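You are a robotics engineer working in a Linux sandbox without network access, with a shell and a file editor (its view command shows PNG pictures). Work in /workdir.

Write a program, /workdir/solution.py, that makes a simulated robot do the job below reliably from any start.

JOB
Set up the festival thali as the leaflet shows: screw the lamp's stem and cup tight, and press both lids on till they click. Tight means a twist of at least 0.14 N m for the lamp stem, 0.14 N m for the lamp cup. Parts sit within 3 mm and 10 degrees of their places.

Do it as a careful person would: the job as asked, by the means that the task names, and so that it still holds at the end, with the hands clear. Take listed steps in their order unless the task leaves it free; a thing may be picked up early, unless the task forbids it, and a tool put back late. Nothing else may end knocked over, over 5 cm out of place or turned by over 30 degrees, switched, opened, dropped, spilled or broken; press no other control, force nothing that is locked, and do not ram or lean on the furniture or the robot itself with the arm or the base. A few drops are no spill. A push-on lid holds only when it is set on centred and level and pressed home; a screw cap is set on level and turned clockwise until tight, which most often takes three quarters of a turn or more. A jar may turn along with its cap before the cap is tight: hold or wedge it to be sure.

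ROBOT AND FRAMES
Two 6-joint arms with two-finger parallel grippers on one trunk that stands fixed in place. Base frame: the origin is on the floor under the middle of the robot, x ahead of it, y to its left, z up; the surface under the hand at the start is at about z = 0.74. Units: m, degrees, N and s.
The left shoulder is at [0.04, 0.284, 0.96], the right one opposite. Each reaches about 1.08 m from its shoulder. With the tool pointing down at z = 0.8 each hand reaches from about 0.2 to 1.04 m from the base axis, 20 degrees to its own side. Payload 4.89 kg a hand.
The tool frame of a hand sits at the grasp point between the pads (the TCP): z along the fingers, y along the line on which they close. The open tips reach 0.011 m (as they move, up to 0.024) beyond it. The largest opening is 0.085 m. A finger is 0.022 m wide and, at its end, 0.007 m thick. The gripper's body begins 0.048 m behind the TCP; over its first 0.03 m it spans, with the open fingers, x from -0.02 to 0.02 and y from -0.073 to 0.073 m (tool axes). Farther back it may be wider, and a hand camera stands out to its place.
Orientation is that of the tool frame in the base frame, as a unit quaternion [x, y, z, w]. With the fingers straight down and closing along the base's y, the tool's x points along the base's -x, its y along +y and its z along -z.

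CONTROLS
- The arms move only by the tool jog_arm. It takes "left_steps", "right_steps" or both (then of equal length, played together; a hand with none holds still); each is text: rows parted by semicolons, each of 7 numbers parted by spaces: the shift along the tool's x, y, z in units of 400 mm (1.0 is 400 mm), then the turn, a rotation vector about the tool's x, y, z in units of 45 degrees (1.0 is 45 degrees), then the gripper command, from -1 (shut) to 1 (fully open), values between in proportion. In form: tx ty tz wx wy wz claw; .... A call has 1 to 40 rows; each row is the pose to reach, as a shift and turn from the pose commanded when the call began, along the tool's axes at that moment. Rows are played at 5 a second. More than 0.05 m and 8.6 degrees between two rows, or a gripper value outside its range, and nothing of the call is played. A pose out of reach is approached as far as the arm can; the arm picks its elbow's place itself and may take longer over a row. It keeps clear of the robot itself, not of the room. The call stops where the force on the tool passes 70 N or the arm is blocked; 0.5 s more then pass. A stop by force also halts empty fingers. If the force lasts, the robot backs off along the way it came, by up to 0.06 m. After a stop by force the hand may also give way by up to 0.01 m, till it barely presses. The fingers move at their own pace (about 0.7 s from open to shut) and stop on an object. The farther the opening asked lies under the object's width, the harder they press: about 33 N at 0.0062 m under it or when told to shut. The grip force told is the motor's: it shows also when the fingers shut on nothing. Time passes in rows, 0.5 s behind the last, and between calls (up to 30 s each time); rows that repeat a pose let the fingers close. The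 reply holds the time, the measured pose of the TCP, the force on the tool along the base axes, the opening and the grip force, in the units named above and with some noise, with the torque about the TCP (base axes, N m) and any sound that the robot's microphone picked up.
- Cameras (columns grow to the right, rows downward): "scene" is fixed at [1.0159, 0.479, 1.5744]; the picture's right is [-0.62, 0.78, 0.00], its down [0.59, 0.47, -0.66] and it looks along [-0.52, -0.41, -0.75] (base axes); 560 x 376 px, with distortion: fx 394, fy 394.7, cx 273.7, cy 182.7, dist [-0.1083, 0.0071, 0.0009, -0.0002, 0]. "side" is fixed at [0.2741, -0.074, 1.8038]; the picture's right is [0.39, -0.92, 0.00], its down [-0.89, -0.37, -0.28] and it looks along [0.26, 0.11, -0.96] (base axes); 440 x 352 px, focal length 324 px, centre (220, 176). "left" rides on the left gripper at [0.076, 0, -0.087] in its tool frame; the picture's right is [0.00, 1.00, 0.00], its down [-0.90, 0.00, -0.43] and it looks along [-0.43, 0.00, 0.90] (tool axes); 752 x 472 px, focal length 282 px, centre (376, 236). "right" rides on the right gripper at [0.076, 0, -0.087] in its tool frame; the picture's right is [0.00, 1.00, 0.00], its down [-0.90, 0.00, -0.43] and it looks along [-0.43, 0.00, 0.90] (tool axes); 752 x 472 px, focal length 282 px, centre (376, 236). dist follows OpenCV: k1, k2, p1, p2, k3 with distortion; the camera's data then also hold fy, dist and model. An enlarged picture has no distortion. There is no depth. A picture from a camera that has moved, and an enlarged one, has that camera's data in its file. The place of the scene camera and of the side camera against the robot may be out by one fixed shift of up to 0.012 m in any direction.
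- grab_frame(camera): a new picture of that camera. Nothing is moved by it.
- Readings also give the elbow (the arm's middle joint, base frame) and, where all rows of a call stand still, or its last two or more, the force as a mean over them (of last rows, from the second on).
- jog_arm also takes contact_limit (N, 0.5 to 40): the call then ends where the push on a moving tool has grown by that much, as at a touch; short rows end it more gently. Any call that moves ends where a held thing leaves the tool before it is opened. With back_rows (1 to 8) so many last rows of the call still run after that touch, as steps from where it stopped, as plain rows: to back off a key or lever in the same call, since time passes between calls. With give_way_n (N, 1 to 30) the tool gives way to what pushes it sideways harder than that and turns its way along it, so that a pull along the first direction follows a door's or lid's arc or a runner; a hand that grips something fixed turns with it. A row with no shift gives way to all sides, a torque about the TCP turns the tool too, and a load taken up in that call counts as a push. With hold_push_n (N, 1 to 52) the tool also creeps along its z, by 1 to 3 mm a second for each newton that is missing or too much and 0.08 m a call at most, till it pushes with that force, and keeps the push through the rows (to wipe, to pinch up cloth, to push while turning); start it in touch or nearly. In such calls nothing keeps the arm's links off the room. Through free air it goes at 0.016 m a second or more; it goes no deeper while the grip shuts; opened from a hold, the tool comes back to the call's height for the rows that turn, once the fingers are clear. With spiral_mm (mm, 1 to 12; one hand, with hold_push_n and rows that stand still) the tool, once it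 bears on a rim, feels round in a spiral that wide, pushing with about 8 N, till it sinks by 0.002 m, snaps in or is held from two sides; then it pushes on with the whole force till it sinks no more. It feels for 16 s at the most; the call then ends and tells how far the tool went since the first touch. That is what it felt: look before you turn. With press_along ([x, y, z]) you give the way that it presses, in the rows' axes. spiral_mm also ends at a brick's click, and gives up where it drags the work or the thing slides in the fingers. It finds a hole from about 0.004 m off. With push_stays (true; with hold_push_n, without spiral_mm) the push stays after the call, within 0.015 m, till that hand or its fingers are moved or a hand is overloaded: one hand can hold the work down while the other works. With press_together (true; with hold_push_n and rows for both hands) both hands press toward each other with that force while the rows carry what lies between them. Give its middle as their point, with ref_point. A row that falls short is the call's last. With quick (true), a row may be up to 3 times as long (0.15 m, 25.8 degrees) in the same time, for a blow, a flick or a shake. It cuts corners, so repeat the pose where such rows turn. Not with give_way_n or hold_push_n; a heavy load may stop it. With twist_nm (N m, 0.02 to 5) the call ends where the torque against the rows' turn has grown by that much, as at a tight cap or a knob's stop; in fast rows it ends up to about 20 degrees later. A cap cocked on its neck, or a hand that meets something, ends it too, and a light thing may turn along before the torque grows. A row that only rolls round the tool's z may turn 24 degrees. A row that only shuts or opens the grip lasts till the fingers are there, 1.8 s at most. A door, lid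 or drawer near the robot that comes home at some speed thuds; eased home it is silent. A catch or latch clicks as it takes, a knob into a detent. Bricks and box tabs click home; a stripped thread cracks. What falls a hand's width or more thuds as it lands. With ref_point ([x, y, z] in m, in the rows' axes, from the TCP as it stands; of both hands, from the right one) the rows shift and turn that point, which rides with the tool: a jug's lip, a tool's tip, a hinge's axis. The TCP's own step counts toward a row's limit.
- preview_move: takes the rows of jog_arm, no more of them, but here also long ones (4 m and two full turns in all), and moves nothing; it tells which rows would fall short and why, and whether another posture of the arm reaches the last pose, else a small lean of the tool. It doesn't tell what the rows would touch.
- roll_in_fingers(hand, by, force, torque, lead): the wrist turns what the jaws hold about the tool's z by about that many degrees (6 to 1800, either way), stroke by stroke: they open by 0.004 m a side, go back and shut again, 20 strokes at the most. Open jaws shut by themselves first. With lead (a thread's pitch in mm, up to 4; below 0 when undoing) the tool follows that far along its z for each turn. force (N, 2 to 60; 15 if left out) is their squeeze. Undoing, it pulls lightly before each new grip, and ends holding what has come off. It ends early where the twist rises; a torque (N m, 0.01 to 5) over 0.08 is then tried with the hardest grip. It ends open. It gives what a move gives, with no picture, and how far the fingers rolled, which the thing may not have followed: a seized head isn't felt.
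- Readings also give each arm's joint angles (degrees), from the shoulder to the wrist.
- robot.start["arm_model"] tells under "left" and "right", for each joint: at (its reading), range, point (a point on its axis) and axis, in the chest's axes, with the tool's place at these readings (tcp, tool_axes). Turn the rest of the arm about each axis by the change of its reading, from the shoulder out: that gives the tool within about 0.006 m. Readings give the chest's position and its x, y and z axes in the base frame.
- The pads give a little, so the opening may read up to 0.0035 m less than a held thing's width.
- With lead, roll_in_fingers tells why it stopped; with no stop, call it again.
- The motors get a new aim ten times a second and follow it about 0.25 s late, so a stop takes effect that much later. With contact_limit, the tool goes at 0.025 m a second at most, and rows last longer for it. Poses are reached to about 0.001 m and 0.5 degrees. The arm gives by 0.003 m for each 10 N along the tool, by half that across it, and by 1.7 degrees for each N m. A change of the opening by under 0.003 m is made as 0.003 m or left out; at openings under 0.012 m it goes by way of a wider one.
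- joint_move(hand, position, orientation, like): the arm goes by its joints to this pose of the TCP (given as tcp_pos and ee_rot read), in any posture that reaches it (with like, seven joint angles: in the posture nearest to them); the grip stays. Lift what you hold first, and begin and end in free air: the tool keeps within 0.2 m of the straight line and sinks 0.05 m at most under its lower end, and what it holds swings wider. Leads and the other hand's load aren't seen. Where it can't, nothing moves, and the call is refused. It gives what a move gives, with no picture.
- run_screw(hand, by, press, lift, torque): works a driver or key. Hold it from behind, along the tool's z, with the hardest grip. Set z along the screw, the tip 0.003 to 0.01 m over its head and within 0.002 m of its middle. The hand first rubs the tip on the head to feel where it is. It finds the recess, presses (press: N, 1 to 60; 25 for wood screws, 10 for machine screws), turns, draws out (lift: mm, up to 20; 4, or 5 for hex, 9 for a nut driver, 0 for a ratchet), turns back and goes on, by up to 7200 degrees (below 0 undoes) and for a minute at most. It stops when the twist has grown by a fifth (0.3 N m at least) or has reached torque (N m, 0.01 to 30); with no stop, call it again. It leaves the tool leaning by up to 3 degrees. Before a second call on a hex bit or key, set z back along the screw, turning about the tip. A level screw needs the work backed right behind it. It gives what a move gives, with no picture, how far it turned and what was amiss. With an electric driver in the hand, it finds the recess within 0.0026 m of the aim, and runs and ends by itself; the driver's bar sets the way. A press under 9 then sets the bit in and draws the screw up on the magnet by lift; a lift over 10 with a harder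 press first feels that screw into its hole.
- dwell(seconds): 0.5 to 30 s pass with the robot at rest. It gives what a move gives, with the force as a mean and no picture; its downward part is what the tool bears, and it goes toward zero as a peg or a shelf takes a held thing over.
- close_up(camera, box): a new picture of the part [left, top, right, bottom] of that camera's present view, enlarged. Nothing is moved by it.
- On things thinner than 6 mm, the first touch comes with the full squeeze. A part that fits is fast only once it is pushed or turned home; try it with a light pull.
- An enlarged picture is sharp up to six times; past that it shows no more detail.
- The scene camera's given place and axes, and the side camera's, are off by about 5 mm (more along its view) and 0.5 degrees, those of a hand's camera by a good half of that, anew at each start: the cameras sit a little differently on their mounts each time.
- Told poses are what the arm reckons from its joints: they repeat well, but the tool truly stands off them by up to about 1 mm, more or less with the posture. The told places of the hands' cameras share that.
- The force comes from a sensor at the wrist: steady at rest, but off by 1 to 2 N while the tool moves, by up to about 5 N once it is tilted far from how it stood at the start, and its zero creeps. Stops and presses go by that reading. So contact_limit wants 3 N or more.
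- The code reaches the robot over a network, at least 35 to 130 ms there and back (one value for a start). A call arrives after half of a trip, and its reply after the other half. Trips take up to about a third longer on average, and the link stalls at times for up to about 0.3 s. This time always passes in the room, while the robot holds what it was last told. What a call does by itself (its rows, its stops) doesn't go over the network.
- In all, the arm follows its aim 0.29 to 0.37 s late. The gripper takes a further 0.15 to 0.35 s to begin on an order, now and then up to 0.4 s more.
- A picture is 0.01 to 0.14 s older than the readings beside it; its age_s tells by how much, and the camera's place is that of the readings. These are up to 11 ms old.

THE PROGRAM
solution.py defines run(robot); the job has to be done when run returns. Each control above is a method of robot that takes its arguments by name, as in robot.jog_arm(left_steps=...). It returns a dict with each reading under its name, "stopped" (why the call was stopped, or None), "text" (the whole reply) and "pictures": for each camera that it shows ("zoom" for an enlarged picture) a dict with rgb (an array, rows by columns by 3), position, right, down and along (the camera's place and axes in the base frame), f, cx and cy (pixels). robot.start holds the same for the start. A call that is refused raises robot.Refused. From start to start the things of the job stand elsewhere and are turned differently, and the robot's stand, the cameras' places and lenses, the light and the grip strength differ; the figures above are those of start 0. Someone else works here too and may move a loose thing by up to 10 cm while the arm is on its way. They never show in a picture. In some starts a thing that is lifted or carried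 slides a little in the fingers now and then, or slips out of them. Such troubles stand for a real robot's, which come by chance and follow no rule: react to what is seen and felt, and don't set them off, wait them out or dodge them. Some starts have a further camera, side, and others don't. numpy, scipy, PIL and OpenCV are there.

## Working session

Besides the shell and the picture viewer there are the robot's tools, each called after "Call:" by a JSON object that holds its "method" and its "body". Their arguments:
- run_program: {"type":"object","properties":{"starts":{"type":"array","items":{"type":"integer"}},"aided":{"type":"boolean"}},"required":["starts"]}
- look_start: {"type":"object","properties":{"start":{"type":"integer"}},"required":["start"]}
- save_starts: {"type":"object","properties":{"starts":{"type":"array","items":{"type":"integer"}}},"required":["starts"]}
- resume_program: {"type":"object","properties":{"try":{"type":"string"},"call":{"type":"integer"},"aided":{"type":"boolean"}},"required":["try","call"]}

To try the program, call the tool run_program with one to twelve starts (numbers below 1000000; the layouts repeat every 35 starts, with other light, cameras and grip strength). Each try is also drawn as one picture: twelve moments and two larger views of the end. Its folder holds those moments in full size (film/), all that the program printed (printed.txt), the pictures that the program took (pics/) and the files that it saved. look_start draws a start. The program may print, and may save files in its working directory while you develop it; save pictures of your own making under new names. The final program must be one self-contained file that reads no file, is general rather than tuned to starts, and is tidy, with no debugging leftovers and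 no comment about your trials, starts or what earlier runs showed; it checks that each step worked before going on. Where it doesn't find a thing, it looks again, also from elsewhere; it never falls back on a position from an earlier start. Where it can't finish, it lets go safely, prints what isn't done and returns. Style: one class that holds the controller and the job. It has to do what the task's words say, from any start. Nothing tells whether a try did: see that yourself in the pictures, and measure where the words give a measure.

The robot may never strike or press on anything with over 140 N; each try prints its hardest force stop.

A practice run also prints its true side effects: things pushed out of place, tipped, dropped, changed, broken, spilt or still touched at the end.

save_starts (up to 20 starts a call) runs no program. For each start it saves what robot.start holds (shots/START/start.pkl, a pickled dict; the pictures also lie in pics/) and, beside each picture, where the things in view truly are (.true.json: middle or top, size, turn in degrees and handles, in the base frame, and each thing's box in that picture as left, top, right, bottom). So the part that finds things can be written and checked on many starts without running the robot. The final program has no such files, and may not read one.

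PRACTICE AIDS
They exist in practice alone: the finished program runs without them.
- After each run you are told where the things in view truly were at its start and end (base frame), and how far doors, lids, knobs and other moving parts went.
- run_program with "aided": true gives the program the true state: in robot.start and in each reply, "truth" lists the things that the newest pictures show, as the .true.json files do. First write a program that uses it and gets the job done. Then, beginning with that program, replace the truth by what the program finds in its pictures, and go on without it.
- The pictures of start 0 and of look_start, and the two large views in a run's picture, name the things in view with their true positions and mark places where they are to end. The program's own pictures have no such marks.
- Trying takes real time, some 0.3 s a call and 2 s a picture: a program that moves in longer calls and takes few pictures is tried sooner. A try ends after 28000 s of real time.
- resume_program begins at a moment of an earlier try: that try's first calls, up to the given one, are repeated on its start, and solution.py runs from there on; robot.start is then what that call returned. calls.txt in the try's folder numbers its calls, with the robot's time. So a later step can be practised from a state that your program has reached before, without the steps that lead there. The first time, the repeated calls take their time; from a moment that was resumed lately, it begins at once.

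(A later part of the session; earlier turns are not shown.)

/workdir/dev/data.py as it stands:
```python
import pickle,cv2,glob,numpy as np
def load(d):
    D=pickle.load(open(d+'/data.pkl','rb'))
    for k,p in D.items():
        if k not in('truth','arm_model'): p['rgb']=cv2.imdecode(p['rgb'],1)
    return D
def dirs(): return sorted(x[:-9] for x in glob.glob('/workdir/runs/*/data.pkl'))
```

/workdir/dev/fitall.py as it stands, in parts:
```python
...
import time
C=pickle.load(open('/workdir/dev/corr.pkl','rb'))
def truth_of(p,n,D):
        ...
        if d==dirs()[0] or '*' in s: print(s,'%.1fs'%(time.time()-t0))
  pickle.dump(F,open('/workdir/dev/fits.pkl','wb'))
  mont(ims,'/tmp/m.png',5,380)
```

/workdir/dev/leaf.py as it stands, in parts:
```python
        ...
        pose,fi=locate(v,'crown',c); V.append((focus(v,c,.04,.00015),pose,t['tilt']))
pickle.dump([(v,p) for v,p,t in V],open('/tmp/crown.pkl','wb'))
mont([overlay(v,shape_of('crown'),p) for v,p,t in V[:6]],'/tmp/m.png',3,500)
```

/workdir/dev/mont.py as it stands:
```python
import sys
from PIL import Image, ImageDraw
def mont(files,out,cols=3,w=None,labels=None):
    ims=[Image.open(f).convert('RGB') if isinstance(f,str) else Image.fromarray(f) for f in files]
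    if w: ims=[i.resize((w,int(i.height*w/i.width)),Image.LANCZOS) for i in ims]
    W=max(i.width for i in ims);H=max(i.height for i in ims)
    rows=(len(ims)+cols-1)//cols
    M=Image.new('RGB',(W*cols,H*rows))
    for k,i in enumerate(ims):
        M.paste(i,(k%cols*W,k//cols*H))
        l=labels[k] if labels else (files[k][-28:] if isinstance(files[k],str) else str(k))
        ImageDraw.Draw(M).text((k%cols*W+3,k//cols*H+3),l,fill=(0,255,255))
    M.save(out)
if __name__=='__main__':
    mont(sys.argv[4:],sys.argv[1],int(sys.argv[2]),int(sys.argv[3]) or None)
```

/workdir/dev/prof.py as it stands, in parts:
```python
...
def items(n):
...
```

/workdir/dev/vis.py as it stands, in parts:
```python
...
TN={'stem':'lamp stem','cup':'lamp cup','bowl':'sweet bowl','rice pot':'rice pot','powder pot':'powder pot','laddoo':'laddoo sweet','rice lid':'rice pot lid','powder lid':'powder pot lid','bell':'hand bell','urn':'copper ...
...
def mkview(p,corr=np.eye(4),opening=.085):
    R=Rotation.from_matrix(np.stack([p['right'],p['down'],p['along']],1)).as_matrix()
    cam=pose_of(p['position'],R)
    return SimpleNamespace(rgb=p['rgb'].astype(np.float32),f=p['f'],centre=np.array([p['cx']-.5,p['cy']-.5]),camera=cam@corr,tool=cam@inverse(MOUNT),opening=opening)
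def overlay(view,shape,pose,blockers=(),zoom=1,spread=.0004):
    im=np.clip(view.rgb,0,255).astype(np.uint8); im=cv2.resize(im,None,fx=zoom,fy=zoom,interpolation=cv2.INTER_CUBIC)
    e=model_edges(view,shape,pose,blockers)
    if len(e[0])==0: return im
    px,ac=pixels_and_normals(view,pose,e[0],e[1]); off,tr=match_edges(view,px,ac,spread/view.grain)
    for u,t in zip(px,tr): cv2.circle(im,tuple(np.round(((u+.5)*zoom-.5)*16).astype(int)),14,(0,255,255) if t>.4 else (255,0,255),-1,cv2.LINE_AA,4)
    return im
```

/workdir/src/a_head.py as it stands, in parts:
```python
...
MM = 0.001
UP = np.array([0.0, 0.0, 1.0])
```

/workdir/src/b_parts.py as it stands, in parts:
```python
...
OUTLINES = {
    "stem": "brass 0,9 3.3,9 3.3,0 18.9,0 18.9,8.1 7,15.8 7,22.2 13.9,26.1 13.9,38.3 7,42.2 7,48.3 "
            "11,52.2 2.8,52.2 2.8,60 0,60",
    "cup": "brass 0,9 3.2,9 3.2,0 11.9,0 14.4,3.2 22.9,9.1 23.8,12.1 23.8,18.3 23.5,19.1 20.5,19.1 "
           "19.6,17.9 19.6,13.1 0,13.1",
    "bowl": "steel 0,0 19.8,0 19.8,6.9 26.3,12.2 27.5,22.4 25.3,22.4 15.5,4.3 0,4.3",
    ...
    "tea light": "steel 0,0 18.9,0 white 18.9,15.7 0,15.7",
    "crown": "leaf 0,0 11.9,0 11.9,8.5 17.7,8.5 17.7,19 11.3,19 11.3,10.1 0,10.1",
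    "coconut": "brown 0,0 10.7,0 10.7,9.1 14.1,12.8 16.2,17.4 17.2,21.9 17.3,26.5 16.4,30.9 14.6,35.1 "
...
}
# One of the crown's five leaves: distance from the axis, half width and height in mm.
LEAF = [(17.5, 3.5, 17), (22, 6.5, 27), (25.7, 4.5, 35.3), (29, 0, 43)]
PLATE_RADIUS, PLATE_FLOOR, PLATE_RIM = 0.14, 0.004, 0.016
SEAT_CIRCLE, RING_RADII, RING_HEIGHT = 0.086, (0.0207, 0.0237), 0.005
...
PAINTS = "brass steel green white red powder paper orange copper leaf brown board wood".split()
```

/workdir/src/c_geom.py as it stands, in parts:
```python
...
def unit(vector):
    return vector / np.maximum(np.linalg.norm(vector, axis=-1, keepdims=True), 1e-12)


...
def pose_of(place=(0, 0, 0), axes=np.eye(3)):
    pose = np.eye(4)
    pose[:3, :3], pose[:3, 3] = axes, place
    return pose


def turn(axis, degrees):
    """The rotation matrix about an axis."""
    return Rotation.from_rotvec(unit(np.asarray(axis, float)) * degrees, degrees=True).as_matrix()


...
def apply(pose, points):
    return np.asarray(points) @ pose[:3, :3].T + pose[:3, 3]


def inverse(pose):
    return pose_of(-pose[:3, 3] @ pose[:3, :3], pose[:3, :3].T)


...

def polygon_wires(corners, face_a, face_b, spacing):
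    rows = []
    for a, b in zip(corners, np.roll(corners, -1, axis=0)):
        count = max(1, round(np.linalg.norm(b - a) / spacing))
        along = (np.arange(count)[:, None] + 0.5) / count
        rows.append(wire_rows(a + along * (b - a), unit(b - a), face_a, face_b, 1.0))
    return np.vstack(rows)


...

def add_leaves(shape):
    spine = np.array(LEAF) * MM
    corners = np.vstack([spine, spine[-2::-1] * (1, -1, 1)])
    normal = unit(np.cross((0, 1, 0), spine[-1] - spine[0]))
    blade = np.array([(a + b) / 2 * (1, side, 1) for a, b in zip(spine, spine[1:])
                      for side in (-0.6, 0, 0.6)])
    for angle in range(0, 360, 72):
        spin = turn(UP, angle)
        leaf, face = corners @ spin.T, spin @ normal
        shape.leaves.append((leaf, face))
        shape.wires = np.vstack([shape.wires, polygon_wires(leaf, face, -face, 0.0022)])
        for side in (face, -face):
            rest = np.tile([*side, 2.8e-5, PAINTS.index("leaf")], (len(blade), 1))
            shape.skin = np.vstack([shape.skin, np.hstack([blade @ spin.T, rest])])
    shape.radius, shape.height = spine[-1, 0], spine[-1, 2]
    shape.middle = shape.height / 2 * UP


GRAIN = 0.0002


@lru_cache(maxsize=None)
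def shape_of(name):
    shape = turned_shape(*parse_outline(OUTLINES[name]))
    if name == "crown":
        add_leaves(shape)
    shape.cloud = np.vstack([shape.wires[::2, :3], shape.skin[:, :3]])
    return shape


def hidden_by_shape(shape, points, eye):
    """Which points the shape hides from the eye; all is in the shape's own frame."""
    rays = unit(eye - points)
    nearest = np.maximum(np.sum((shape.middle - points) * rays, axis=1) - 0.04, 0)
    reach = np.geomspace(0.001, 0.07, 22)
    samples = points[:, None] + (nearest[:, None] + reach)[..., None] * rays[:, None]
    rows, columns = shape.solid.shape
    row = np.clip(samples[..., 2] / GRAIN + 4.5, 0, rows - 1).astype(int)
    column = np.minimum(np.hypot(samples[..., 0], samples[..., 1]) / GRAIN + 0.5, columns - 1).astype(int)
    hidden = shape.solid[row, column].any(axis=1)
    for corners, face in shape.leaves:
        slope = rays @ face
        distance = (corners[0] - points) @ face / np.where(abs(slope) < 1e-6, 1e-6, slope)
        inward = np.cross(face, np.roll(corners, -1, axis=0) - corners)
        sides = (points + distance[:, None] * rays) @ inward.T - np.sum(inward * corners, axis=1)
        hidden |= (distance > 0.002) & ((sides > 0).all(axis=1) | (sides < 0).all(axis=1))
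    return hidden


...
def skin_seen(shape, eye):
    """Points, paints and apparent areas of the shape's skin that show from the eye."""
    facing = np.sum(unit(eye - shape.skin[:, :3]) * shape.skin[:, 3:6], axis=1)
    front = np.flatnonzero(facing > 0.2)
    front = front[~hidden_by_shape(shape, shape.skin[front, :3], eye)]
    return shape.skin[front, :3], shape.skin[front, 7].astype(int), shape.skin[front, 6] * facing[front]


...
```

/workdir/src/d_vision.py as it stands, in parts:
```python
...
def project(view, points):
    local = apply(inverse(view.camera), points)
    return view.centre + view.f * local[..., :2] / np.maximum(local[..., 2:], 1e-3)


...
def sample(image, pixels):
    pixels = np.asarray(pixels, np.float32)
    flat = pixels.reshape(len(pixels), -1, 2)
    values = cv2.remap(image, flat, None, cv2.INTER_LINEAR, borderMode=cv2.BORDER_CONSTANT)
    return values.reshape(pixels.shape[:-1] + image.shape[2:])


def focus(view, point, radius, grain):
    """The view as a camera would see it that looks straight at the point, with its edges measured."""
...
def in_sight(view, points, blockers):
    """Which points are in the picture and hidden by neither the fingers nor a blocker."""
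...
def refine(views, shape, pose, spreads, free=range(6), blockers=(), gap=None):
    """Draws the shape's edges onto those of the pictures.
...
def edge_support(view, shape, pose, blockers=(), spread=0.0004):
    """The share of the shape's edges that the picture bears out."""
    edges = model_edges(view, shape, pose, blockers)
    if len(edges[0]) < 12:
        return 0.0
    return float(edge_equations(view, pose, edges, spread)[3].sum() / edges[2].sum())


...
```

View /tmp/m.png

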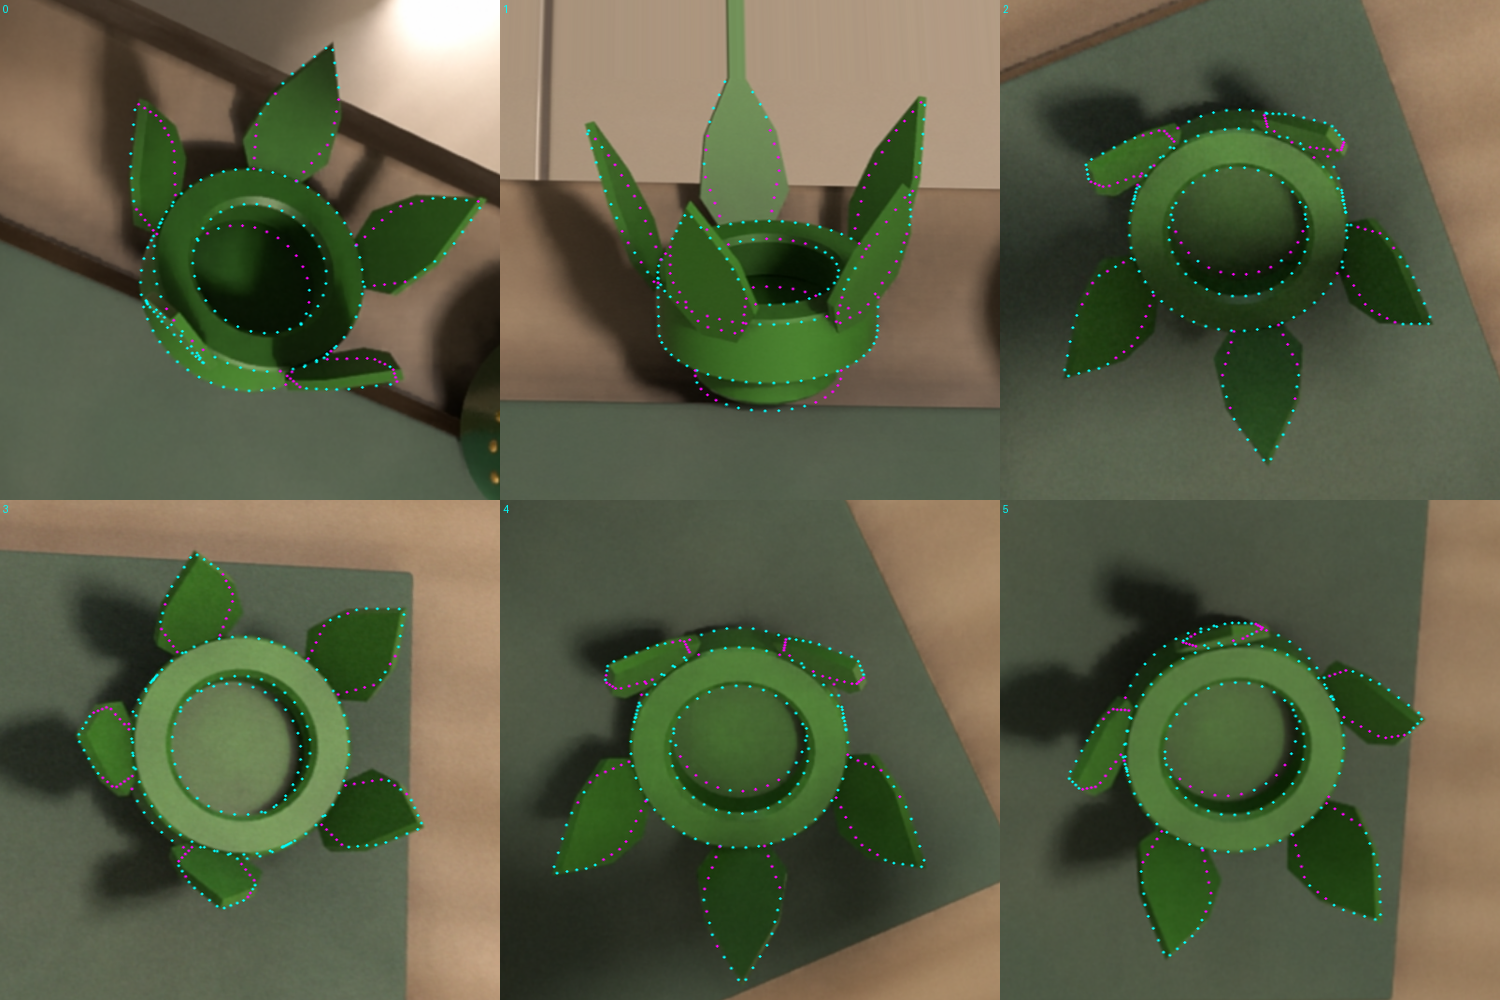

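```bash
cd /workdir && python - <<'E'
s=open('src/b_parts.py').read()
a=s.index('# One of the crown'); b=s.index('PLATE_RADIUS')
s=s[:a]+'''# A leaf of the crown in mm: radius and height of its root, its lean in degrees, its thickness, and
# its half widths along its length.
LEAF_ROOT, LEAF_LEAN, LEAF_THICKNESS = (17.0, 16.0), 24.0, 1.5
LEAF_WIDTHS = [(0, 4), (9, 7.5), (21, 5), (29.5, 0.2)]
'''+s[b:]
open('src/b_parts.py','w').write(s)
s=open('src/c_geom.py').read()
a=s.index('def add_leaves'); b=s.index('GRAIN = ')
s=s[:a]+'''def add_leaves(shape):
    widths = np.array(LEAF_WIDTHS) * MM
    corners = np.array([(0, width, along) for along, width in [*widths, *widths[::-1] * (1, -1)]])
    blade = np.array([(0, side * width, along) for side in (-0.6, 0, 0.6)
                      for along, width in (widths[1:] + widths[:-1]) / 2])
    root = pose_of(np.insert(LEAF_ROOT, 1, 0) * MM, turn((0, 1, 0), LEAF_LEAN))
    for angle in range(0, 360, 72):
        leaf = pose_of(axes=turn(UP, angle)) @ root
        outline, face = apply(leaf, corners), leaf[:3, 0]
        shape.leaves.append((outline, face))
        for side in (face, -face):
            wires = polygon_wires(outline + side * LEAF_THICKNESS * MM / 2, side, 0.0022)
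            wires[:, 9:] = np.column_stack([np.cross(wires[:, 3:6], face), np.full(len(wires), 0.2)])
            rest = np.tile([*side, 3.2e-5, PAINTS.index("leaf")], (len(blade), 1))
            shape.wires = np.vstack([shape.wires, wires])
            shape.skin = np.vstack([shape.skin, np.hstack([apply(leaf, blade), rest])])
    shape.radius, _, shape.height = apply(root, corners).max(axis=0)
    shape.middle = shape.height / 2 * UP


'''+s[b:]
s=s.replace('def polygon_wires(corners, face_a, face_b, spacing):','def polygon_wires(corners, face, spacing):').replace('unit(b - a), face_a, face_b, 1.0))','unit(b - a), face, face, 1.0))')
s=s.replace('hidden |= (distance > 0.002)','hidden |= (distance > 0.003)')
open('src/c_geom.py','w').write(s)
E
cat > dev/leaf2.py <<'E'
import vis
from vis import *
from scipy.optimize import minimize
V=pickle.load(open('/tmp/crown.pkl','rb'))
V=[(focus(v,apply(p,[0,0,.02]),.038,.00025),p) for v,p in V]
def setp(x):
    vis.LEAF_ROOT=(x[0],x[1]); vis.LEAF_LEAN=x[2]; vis.LEAF_THICKNESS=x[3]
    vis.LEAF_WIDTHS=[(0,x[4]),(x[5],x[6]),(x[7],x[8]),(x[9],.2)]
    vis.OUTLINES['crown']=f"leaf 0,0 {x[10]},0 {x[11]},1.2 {x[11]},{x[12]} {x[13]},{x[12]} {x[13]},{x[14]} {x[15]},{x[14]} {x[16]},{x[14]-1.2} {x[16]},{x[17]} 0,{x[17]}"
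    vis.shape_of.cache_clear(); return vis.shape_of('crown')
x=np.array([17,16,24,1.5,4,9,7.5,21,5,29.5,10.9,11.9,8.5,17.7,19,12.2,11.3,10.1])
def score(x,sp):
    sh=setp(x); return np.mean([edge_support(v,sh,p,spread=sp) for v,p in V])
for sp,st in((.0007,.6),(.0005,.4),(.0004,.3),(.0003,.2),(.0003,.1)):
    sh=setp(x); V=[(v,refine([v],sh,p,(sp,))) for v,p in V]; best=score(x,sp)
    for i in range(len(x)):
        for sg in(1,-1):
            for k in range(4):
                y=x.copy(); y[i]+=sg*st*(2 if i in(2,5,7) else 1); s=score(y,sp)
                if s>best: best,x=s,y
                else: break
    print(round(best,3),np.round(x,1).tolist())
sh=setp(x); print(sh.radius,sh.height)
V0=pickle.load(open('/tmp/crown.pkl','rb'))
mont([overlay(v0[0],sh,p) for v0,(v,p) in list(zip(V0,V))[:3]],'/tmp/m.png',3,500)
E
cd dev && python leaf2.py
```

```text
0.846 [17.0, 16.0, 22.8, 1.5, 3.4, 9.0, 7.5, 19.8, 5.0, 29.5, 10.3, 11.9, 7.9, 17.7, 19.6, 12.8, 11.3, 12.5]
0.831 [17.0, 16.0, 22.8, 1.5, 3.4, 9.0, 7.5, 19.8, 5.0, 29.5, 9.9, 11.9, 8.3, 17.7, 19.6, 12.8, 11.3, 12.9]
0.804 [17.0, 16.0, 22.8, 1.5, 3.4, 9.0, 7.5, 19.8, 5.0, 29.2, 9.9, 11.6, 8.3, 17.7, 19.6, 12.8, 11.3, 12.6]
0.755 [17.0, 16.0, 22.8, 1.5, 3.4, 9.0, 7.5, 19.8, 5.0, 29.2, 9.7, 11.6, 8.3, 17.7, 19.6, 12.8, 11.3, 12.8]
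0.757 [17.0, 16.0, 22.8, 1.5, 3.4, 9.0, 7.5, 19.8, 5.1, 29.0, 9.7, 11.6, 8.3, 17.7, 19.6, 12.8, 11.3, 12.8]
0.02823795200711099 0.04273403139606652
```

View /tmp/m.png

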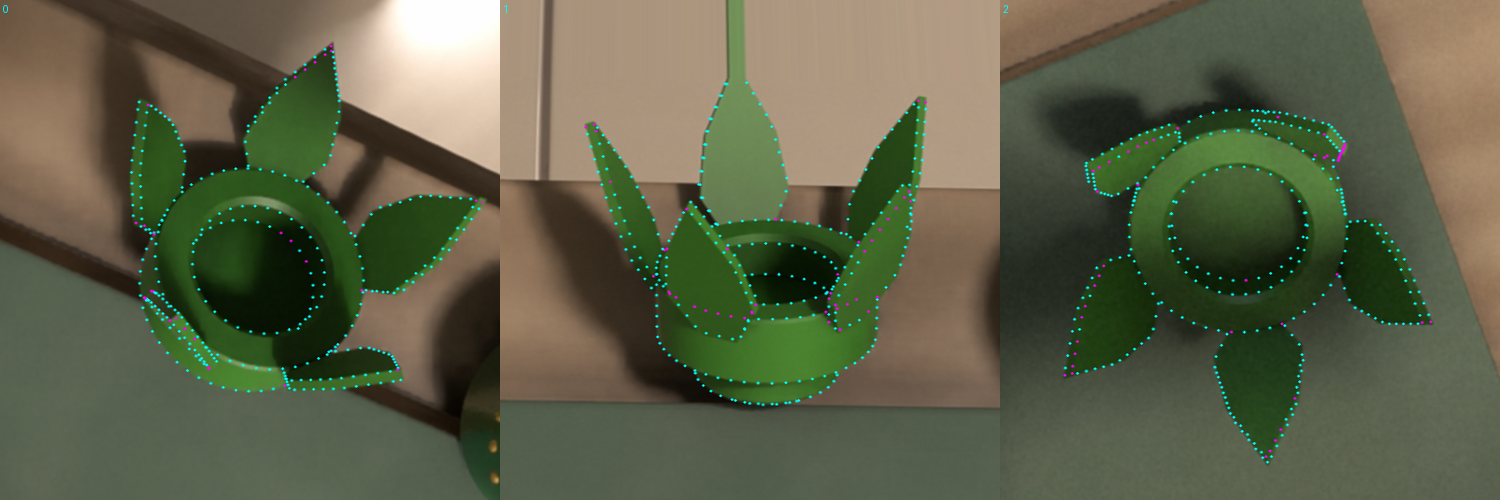

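```bash
cd /workdir && python - <<'E'
s=open('src/b_parts.py').read()
s=s.replace('(17.0, 16.0), 24.0, 1.5','(17, 16), 22.8, 1.5').replace('[(0, 4), (9, 7.5), (21, 5), (29.5, 0.2)]','[(0, 3.4), (9, 7.5), (19.8, 5), (29.3, 0.2)]')
s=s.replace('"leaf 0,0 11.9,0 11.9,8.5 17.7,8.5 17.7,19 11.3,19 11.3,10.1 0,10.1"','"leaf 0,0 9.9,0 11.7,1.2 11.7,8.3 17.7,8.3 17.7,19.6 12.8,19.6 11.3,18.4 11.3,12.6 0,12.6"')
open('src/b_parts.py','w').write(s)
E
cd dev && python - <<'E'
from vis import *
ims=[]
for d in dirs()[:3]:
    D=load(d); ims+=[D['left_over']['rgb'],D['left_survey']['rgb'],D['right_survey']['rgb']]
    t=D['truth'].get('thali leaflet'); print(t and (t['centre'],t['yaw'],t['size']),D['truth']['thali plate']['centre'])
mont(ims,'/tmp/m.png',3,560)
E
```

```text
([0.868, 0.051, 0.873], -91.0, [0.42, 0.193, 0.265]) [0.535, 0.02, 0.757]
([0.938, 0.007, 0.873], -80.0, [0.42, 0.193, 0.265]) [0.635, 0.07, 0.757]
([0.946, -0.033, 0.873], -95.0, [0.42, 0.193, 0.265]) [0.635, -0.03, 0.757]
```

View /tmp/m.png

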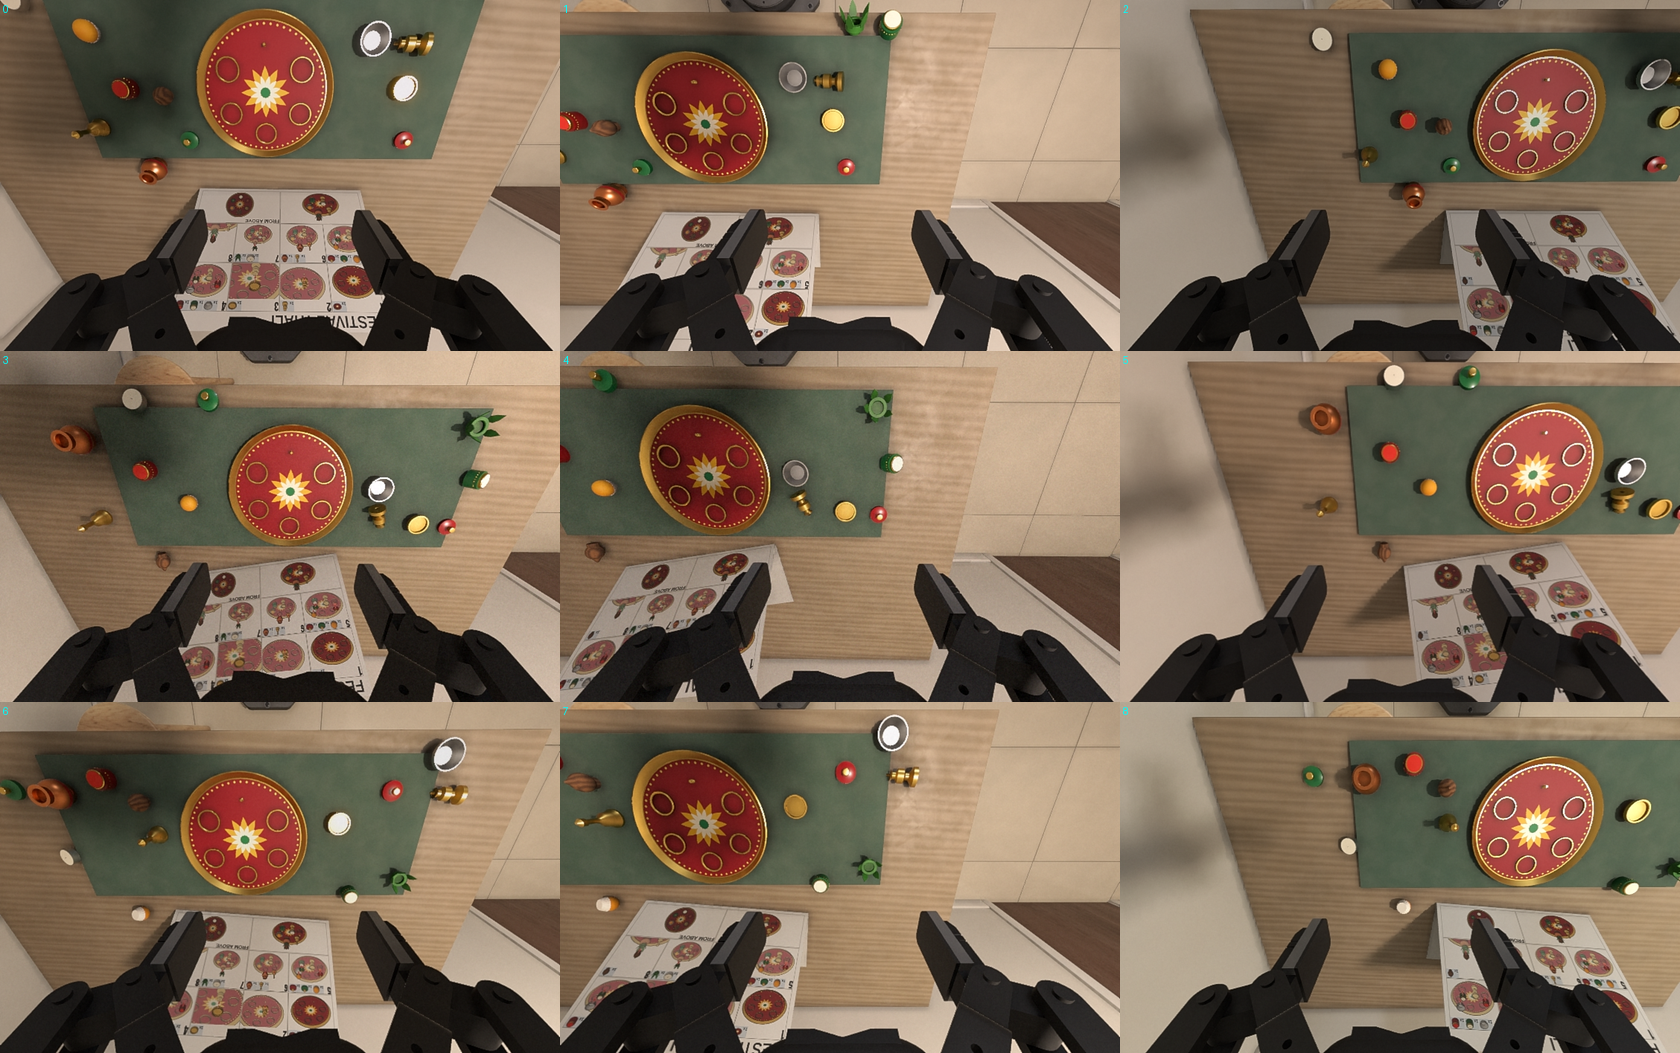

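```bash
cd /workdir/dev && python fitall.py | grep '\*' | cut -c1-130; cat > col.py <<'E'
from vis import *
from fitall import truth_of
C=pickle.load(open('corr.pkl','rb')); F=pickle.load(open('fits.pkl','rb'))
S={p:[] for p in PAINTS}
def feat(rgb,ref):
    l=np.log((rgb+6)/(ref+6)); return np.stack([l[...,0]-l[...,1],l[...,2]-l[...,1],l.mean(-1)],-1)
for d in dirs():
    D=load(d); c=np.array(D['truth']['green project board']['centre']); c[2]=.749
    g=np.array([[x,y,0] for x in np.linspace(-.14,.14,15) for y in np.r_[-.38:-.15:12j,.15:.38:12j]])+c
    w=np.array([[x,y,0] for x in np.linspace(-.14,.2,15) for y in np.r_[-.55:-.42:6j,.42:.55:6j]])+c
    ref={}
    for h in('left','right'):
        out=[]
        for k in('_survey','_over'):
            v=mkview(D[h+k],C[d,h]); a=sample(v.rgb,project(v,g)); b=sample(v.rgb,project(v,w)); a=a[a.sum(1)>0]; b=b[b.sum(1)>0]
            out+=[np.median(a,0).round(),np.median(b,0).round()]
            if k=='_survey': ref[h]=np.median(a,0); S['board'].append(feat(a,ref[h])); S['wood'].append(feat(b,ref[h]))
        print(d[-7:],h,*out)
    for (dd,k,n),(pose,ok,cc,t) in F.items():
        if dd!=d or not ok: continue
        p=D[k+TN[n]]; v=mkview(p,C[d,p['hand']]); v=focus(v,cc,.058,.0006)
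        pts,pa,ar=skin_seen(shape_of(n),apply(inverse(pose),v.camera[:3,3])); W=apply(pose,pts); s=in_sight(v,W,())
        f=feat(sample(v.rgb,project(v,W[s])),ref[p['hand']])
        for i in set(pa): S[PAINTS[i]].append(f[pa[s]==i])
im=np.full((800,1500,3),255,np.uint8); rng=np.random.default_rng(0)
cols=dict(brass=(220,170,0),steel=(120,120,160),green=(0,160,90),white=(0,0,0),red=(160,0,0),powder=(255,0,120),paper=(0,200,255),orange=(255,120,0),copper=(160,90,50),leaf=(100,220,0),brown=(80,40,100),board=(0,0,255),wood=(255,180,200))
for p,l in S.items():
    a=np.vstack(l); print('%-7s'%p,len(a),np.median(a,0).round(2),((np.percentile(a,84,0)-np.percentile(a,16,0))/2).round(2),np.corrcoef(a.T)[[0,0,1],[1,2,2]].round(1))
    for f in a[rng.permutation(len(a))[:500]]:
        cv2.circle(im,(int(200+f[0]*220),int(200-f[1]*220)),1,cols[p],-1); cv2.circle(im,(int(950+f[0]*220),int(350-f[2]*160)),1,cols[p],-1)
for i,p in enumerate(cols): cv2.putText(im,p,(5,500+i*22),0,.7,cols[p],2)
pickle.dump(S,open('/tmp/S.pkl','wb')); mont([im],'/tmp/m.png',1,1200)
E
python col.py
```

```text
start37 rice pot   |   1.9   0.4  -4.4  161/ 18  0.69 * |   1.0  -0.8   2.4   18/ 18  0.85   0.1s
start37 powder pot |  -2.1   0.4  -2.4  177/  0  0.77 * |   0.2   1.5   0.5    5/  0  0.81   0.1s
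start37 laddoo     |  -0.8   0.8   0.1   23/  0  0.95 * |  -0.9   0.9  -5.4    5/  0  0.91   0.1s
start38 powder pot |  -1.0   0.7  -2.3  177/  0  0.79 * |  -0.4  -0.3   4.3    2/  0  0.82   0.1s
start38 laddoo     |   0.0  -0.1   0.5   23/  0  0.93 * |   0.6   0.5  -4.2   14/  0  0.90 * 0.1s
start38 bell       |   0.2  -0.4  -0.6    0/  0  0.81   |  16.9 -14.6 -62.7  141/  0  0.63 * 0.1s
start44 cup        |  -0.1   0.4   1.2    0/  0  0.85   |   1.3  -0.7   0.2   11/  0  0.83 * 0.1s
start44 rice pot   |  -0.0   0.3   0.7    0/  0  0.84   |   8.9  -0.7 -26.9  164/  0  0.64 * 0.1s
start44 powder pot |  -0.1   0.2  -3.6  179/  0  0.82 * |   1.3   0.2   2.0    0/  0  0.87   0.1s
start44 laddoo     |  -0.4  -2.7  -1.4   23/151  0.62 * |  -5.1  -0.4   8.5   32/151  0.74 * 0.1s
start44 urn        |   0.6   0.5  -0.3    0/  0  0.83   |   0.7  -0.2 -12.0  178/  0  0.81 * 0.2s
start44 coconut    |   0.5   0.3   0.4    0/  0  0.91   |   1.0  -0.4  -1.2   32/  0  0.92 * 0.1s
start45 cup        |  -0.6   0.6  -0.2    1/  0  0.87   |  -1.0   0.0   1.1    7/  0  0.91 * 0.1s
start45 rice pot   |  -0.9  -0.1  -4.3  180/  0  0.73 * |  -0.5  -0.8   2.4    0/  0  0.70   0.1s
start45 powder pot |  -0.5  -0.5  -3.1  179/  0  0.81 * |  -0.0  -0.1   2.5    0/  0  0.88   0.1s
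start45 laddoo     |   0.4   0.1  -1.0   22/  0  0.97 * |  -0.7  -1.1  -5.5   19/  0  0.89 * 0.1s
start45 bell       |   0.5   0.4  -0.9    0/  0  0.79   |  -7.7  -6.2 -66.7  162/  0  0.85 * 0.1s
start45 tea light  |  -0.1   2.3  -2.5  164/ 18  0.80 * |   0.8   1.5  -1.0   17/ 18  0.85   0.1s
start45 coconut    |  -1.2  -0.6   0.9   38/  0  0.85 * |   0.0   1.6   0.7    0/  0  0.95   0.1s
start63 cup        |  -0.9  -0.4  -0.2   27/ 27  0.83   |  -5.6  -0.7   8.6  133/ 27  0.57 * 0.1s
start63 laddoo     |  -0.4   0.2   0.2   23/  0  0.95 * |  -0.3  -0.3  -5.6    8/  0  0.91 * 0.1s
start63 bell       |  -5.4   6.1  -3.1   25/ 15  0.57 * |   0.1  -1.0   0.5   14/ 15  0.83   0.1s
start63 coconut    |  -1.0  -1.1   0.2   39/  0  0.88 * |  -1.9   3.0   1.3   42/  0  0.89 * 0.1s
start69 powder pot |  -0.2  -0.1  -0.5   19/ 19  0.81   |   2.2  -0.5  -6.1  153/ 19  0.73 * 0.1s
start69 laddoo     |  -0.2   0.4  -0.7   22/  0  0.94 * |  -0.9  -0.5  -5.7    4/  0  0.88   0.1s
start69 urn        |   3.3  -4.9  -0.7    0/  0  0.83 * |  -1.0   0.2  -0.1    0/  0  0.80   0.2s
start69 tea light  |  -0.0  -0.1  -0.8    2/  0  0.87   |   0.1   1.3  -0.6  166/  0  0.92 * 0.1s
start69 coconut    |  -1.0   0.6   0.4   11/  0  0.92 * |  -0.8   0.0  -0.1   14/  0  0.93 * 0.1s
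start37 left [89. 95. 77.] [202. 168. 137.] [81. 77. 60.] [174. 143. 114.]
start37 right [66. 74. 60.] [110.  89.  69.] [67. 74. 60.] [144. 122.  97.]
start38 left [77. 83. 66.] [187. 154. 123.] [83. 90. 72.] [143. 111.  83.]
start38 right [84. 92. 74.] [130. 101.  76.] [82. 90. 72.] [138. 105.  80.]
start44 left [81. 89. 69.] [189. 157. 123.] [80. 87. 68.] [163. 135. 106.]
start44 right [82. 94. 75.] [129. 106.  79.] [84. 95. 76.] [172. 148.  97.]
start45 left [101. 113.  92.] [219. 187. 155.] [ 96. 106.  86.] [167. 146. 119.]
start45 right [ 92. 104.  85.] [143. 118.  91.] [108. 122. 101.] [220. 187. 153.]
start63 left [ 93. 102.  80.] [217. 181. 143.] [85. 93. 72.] [134. 105.  79.]
start63 right [84. 94. 74.] [131. 105.  78.] [75. 83. 65.] [141. 102.  75.]
start69 left [115. 129. 105.] [243. 211. 178.] [119. 135. 114.] [174. 146. 115.]
start69 right [81. 95. 79.] [127. 106.  84.] [ 88. 101.  84.] [130. 111.  87.]
brass   5002 [ 0.36 -0.59 -0.15] [0.14 0.16 0.5 ] [-0.3 -0.2  0.5]
steel   2653 [0.15 0.13 0.25] [0.03 0.04 0.45] [-0.3 -0.2  0.6]
green   1435 [-0.48 -0.32 -0.39] [0.29 0.09 0.3 ] [0.5 0.4 0.5]
white   990 [0.19 0.06 0.86] [0.04 0.03 0.11] [-0.8 -0.5  0.4]
red     1301 [ 1.17  0.16 -0.37] [0.35 0.13 0.39] [ 0.7 -0.2  0.3]
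powder  280 [ 1.46 -0.02 -0.12] [0.03 0.02 0.1 ] [-0.7 -0.5  0.7]
paper   44 [ 0.51 -0.67  0.03] [0.03 0.13 0.24] [-0.3 -0.1 -0.7]
orange  128 [ 0.54 -1.07  0.2 ] [0.03 0.12 0.23] [-0.4 -0.8  0.5]
copper  1594 [ 0.72 -0.45 -0.31] [0.09 0.09 0.36] [-0.9 -0.4  0.5]
leaf    1243 [-0.41 -0.66 -0.39] [0.15 0.21 0.39] [0.9 0.6 0.7]
brown   484 [ 0.52 -0.18 -0.36] [0.03 0.06 0.34] [-0.9  0.1 -0.1]
board   3785 [-0.01  0.01 -0.  ] [0.03 0.01 0.14] [-0.4 -0.1  0.1]
wood    1099 [ 0.28 -0.03  0.33] [0.04 0.04 0.24] [-0.3 -0.4  0.6]
```

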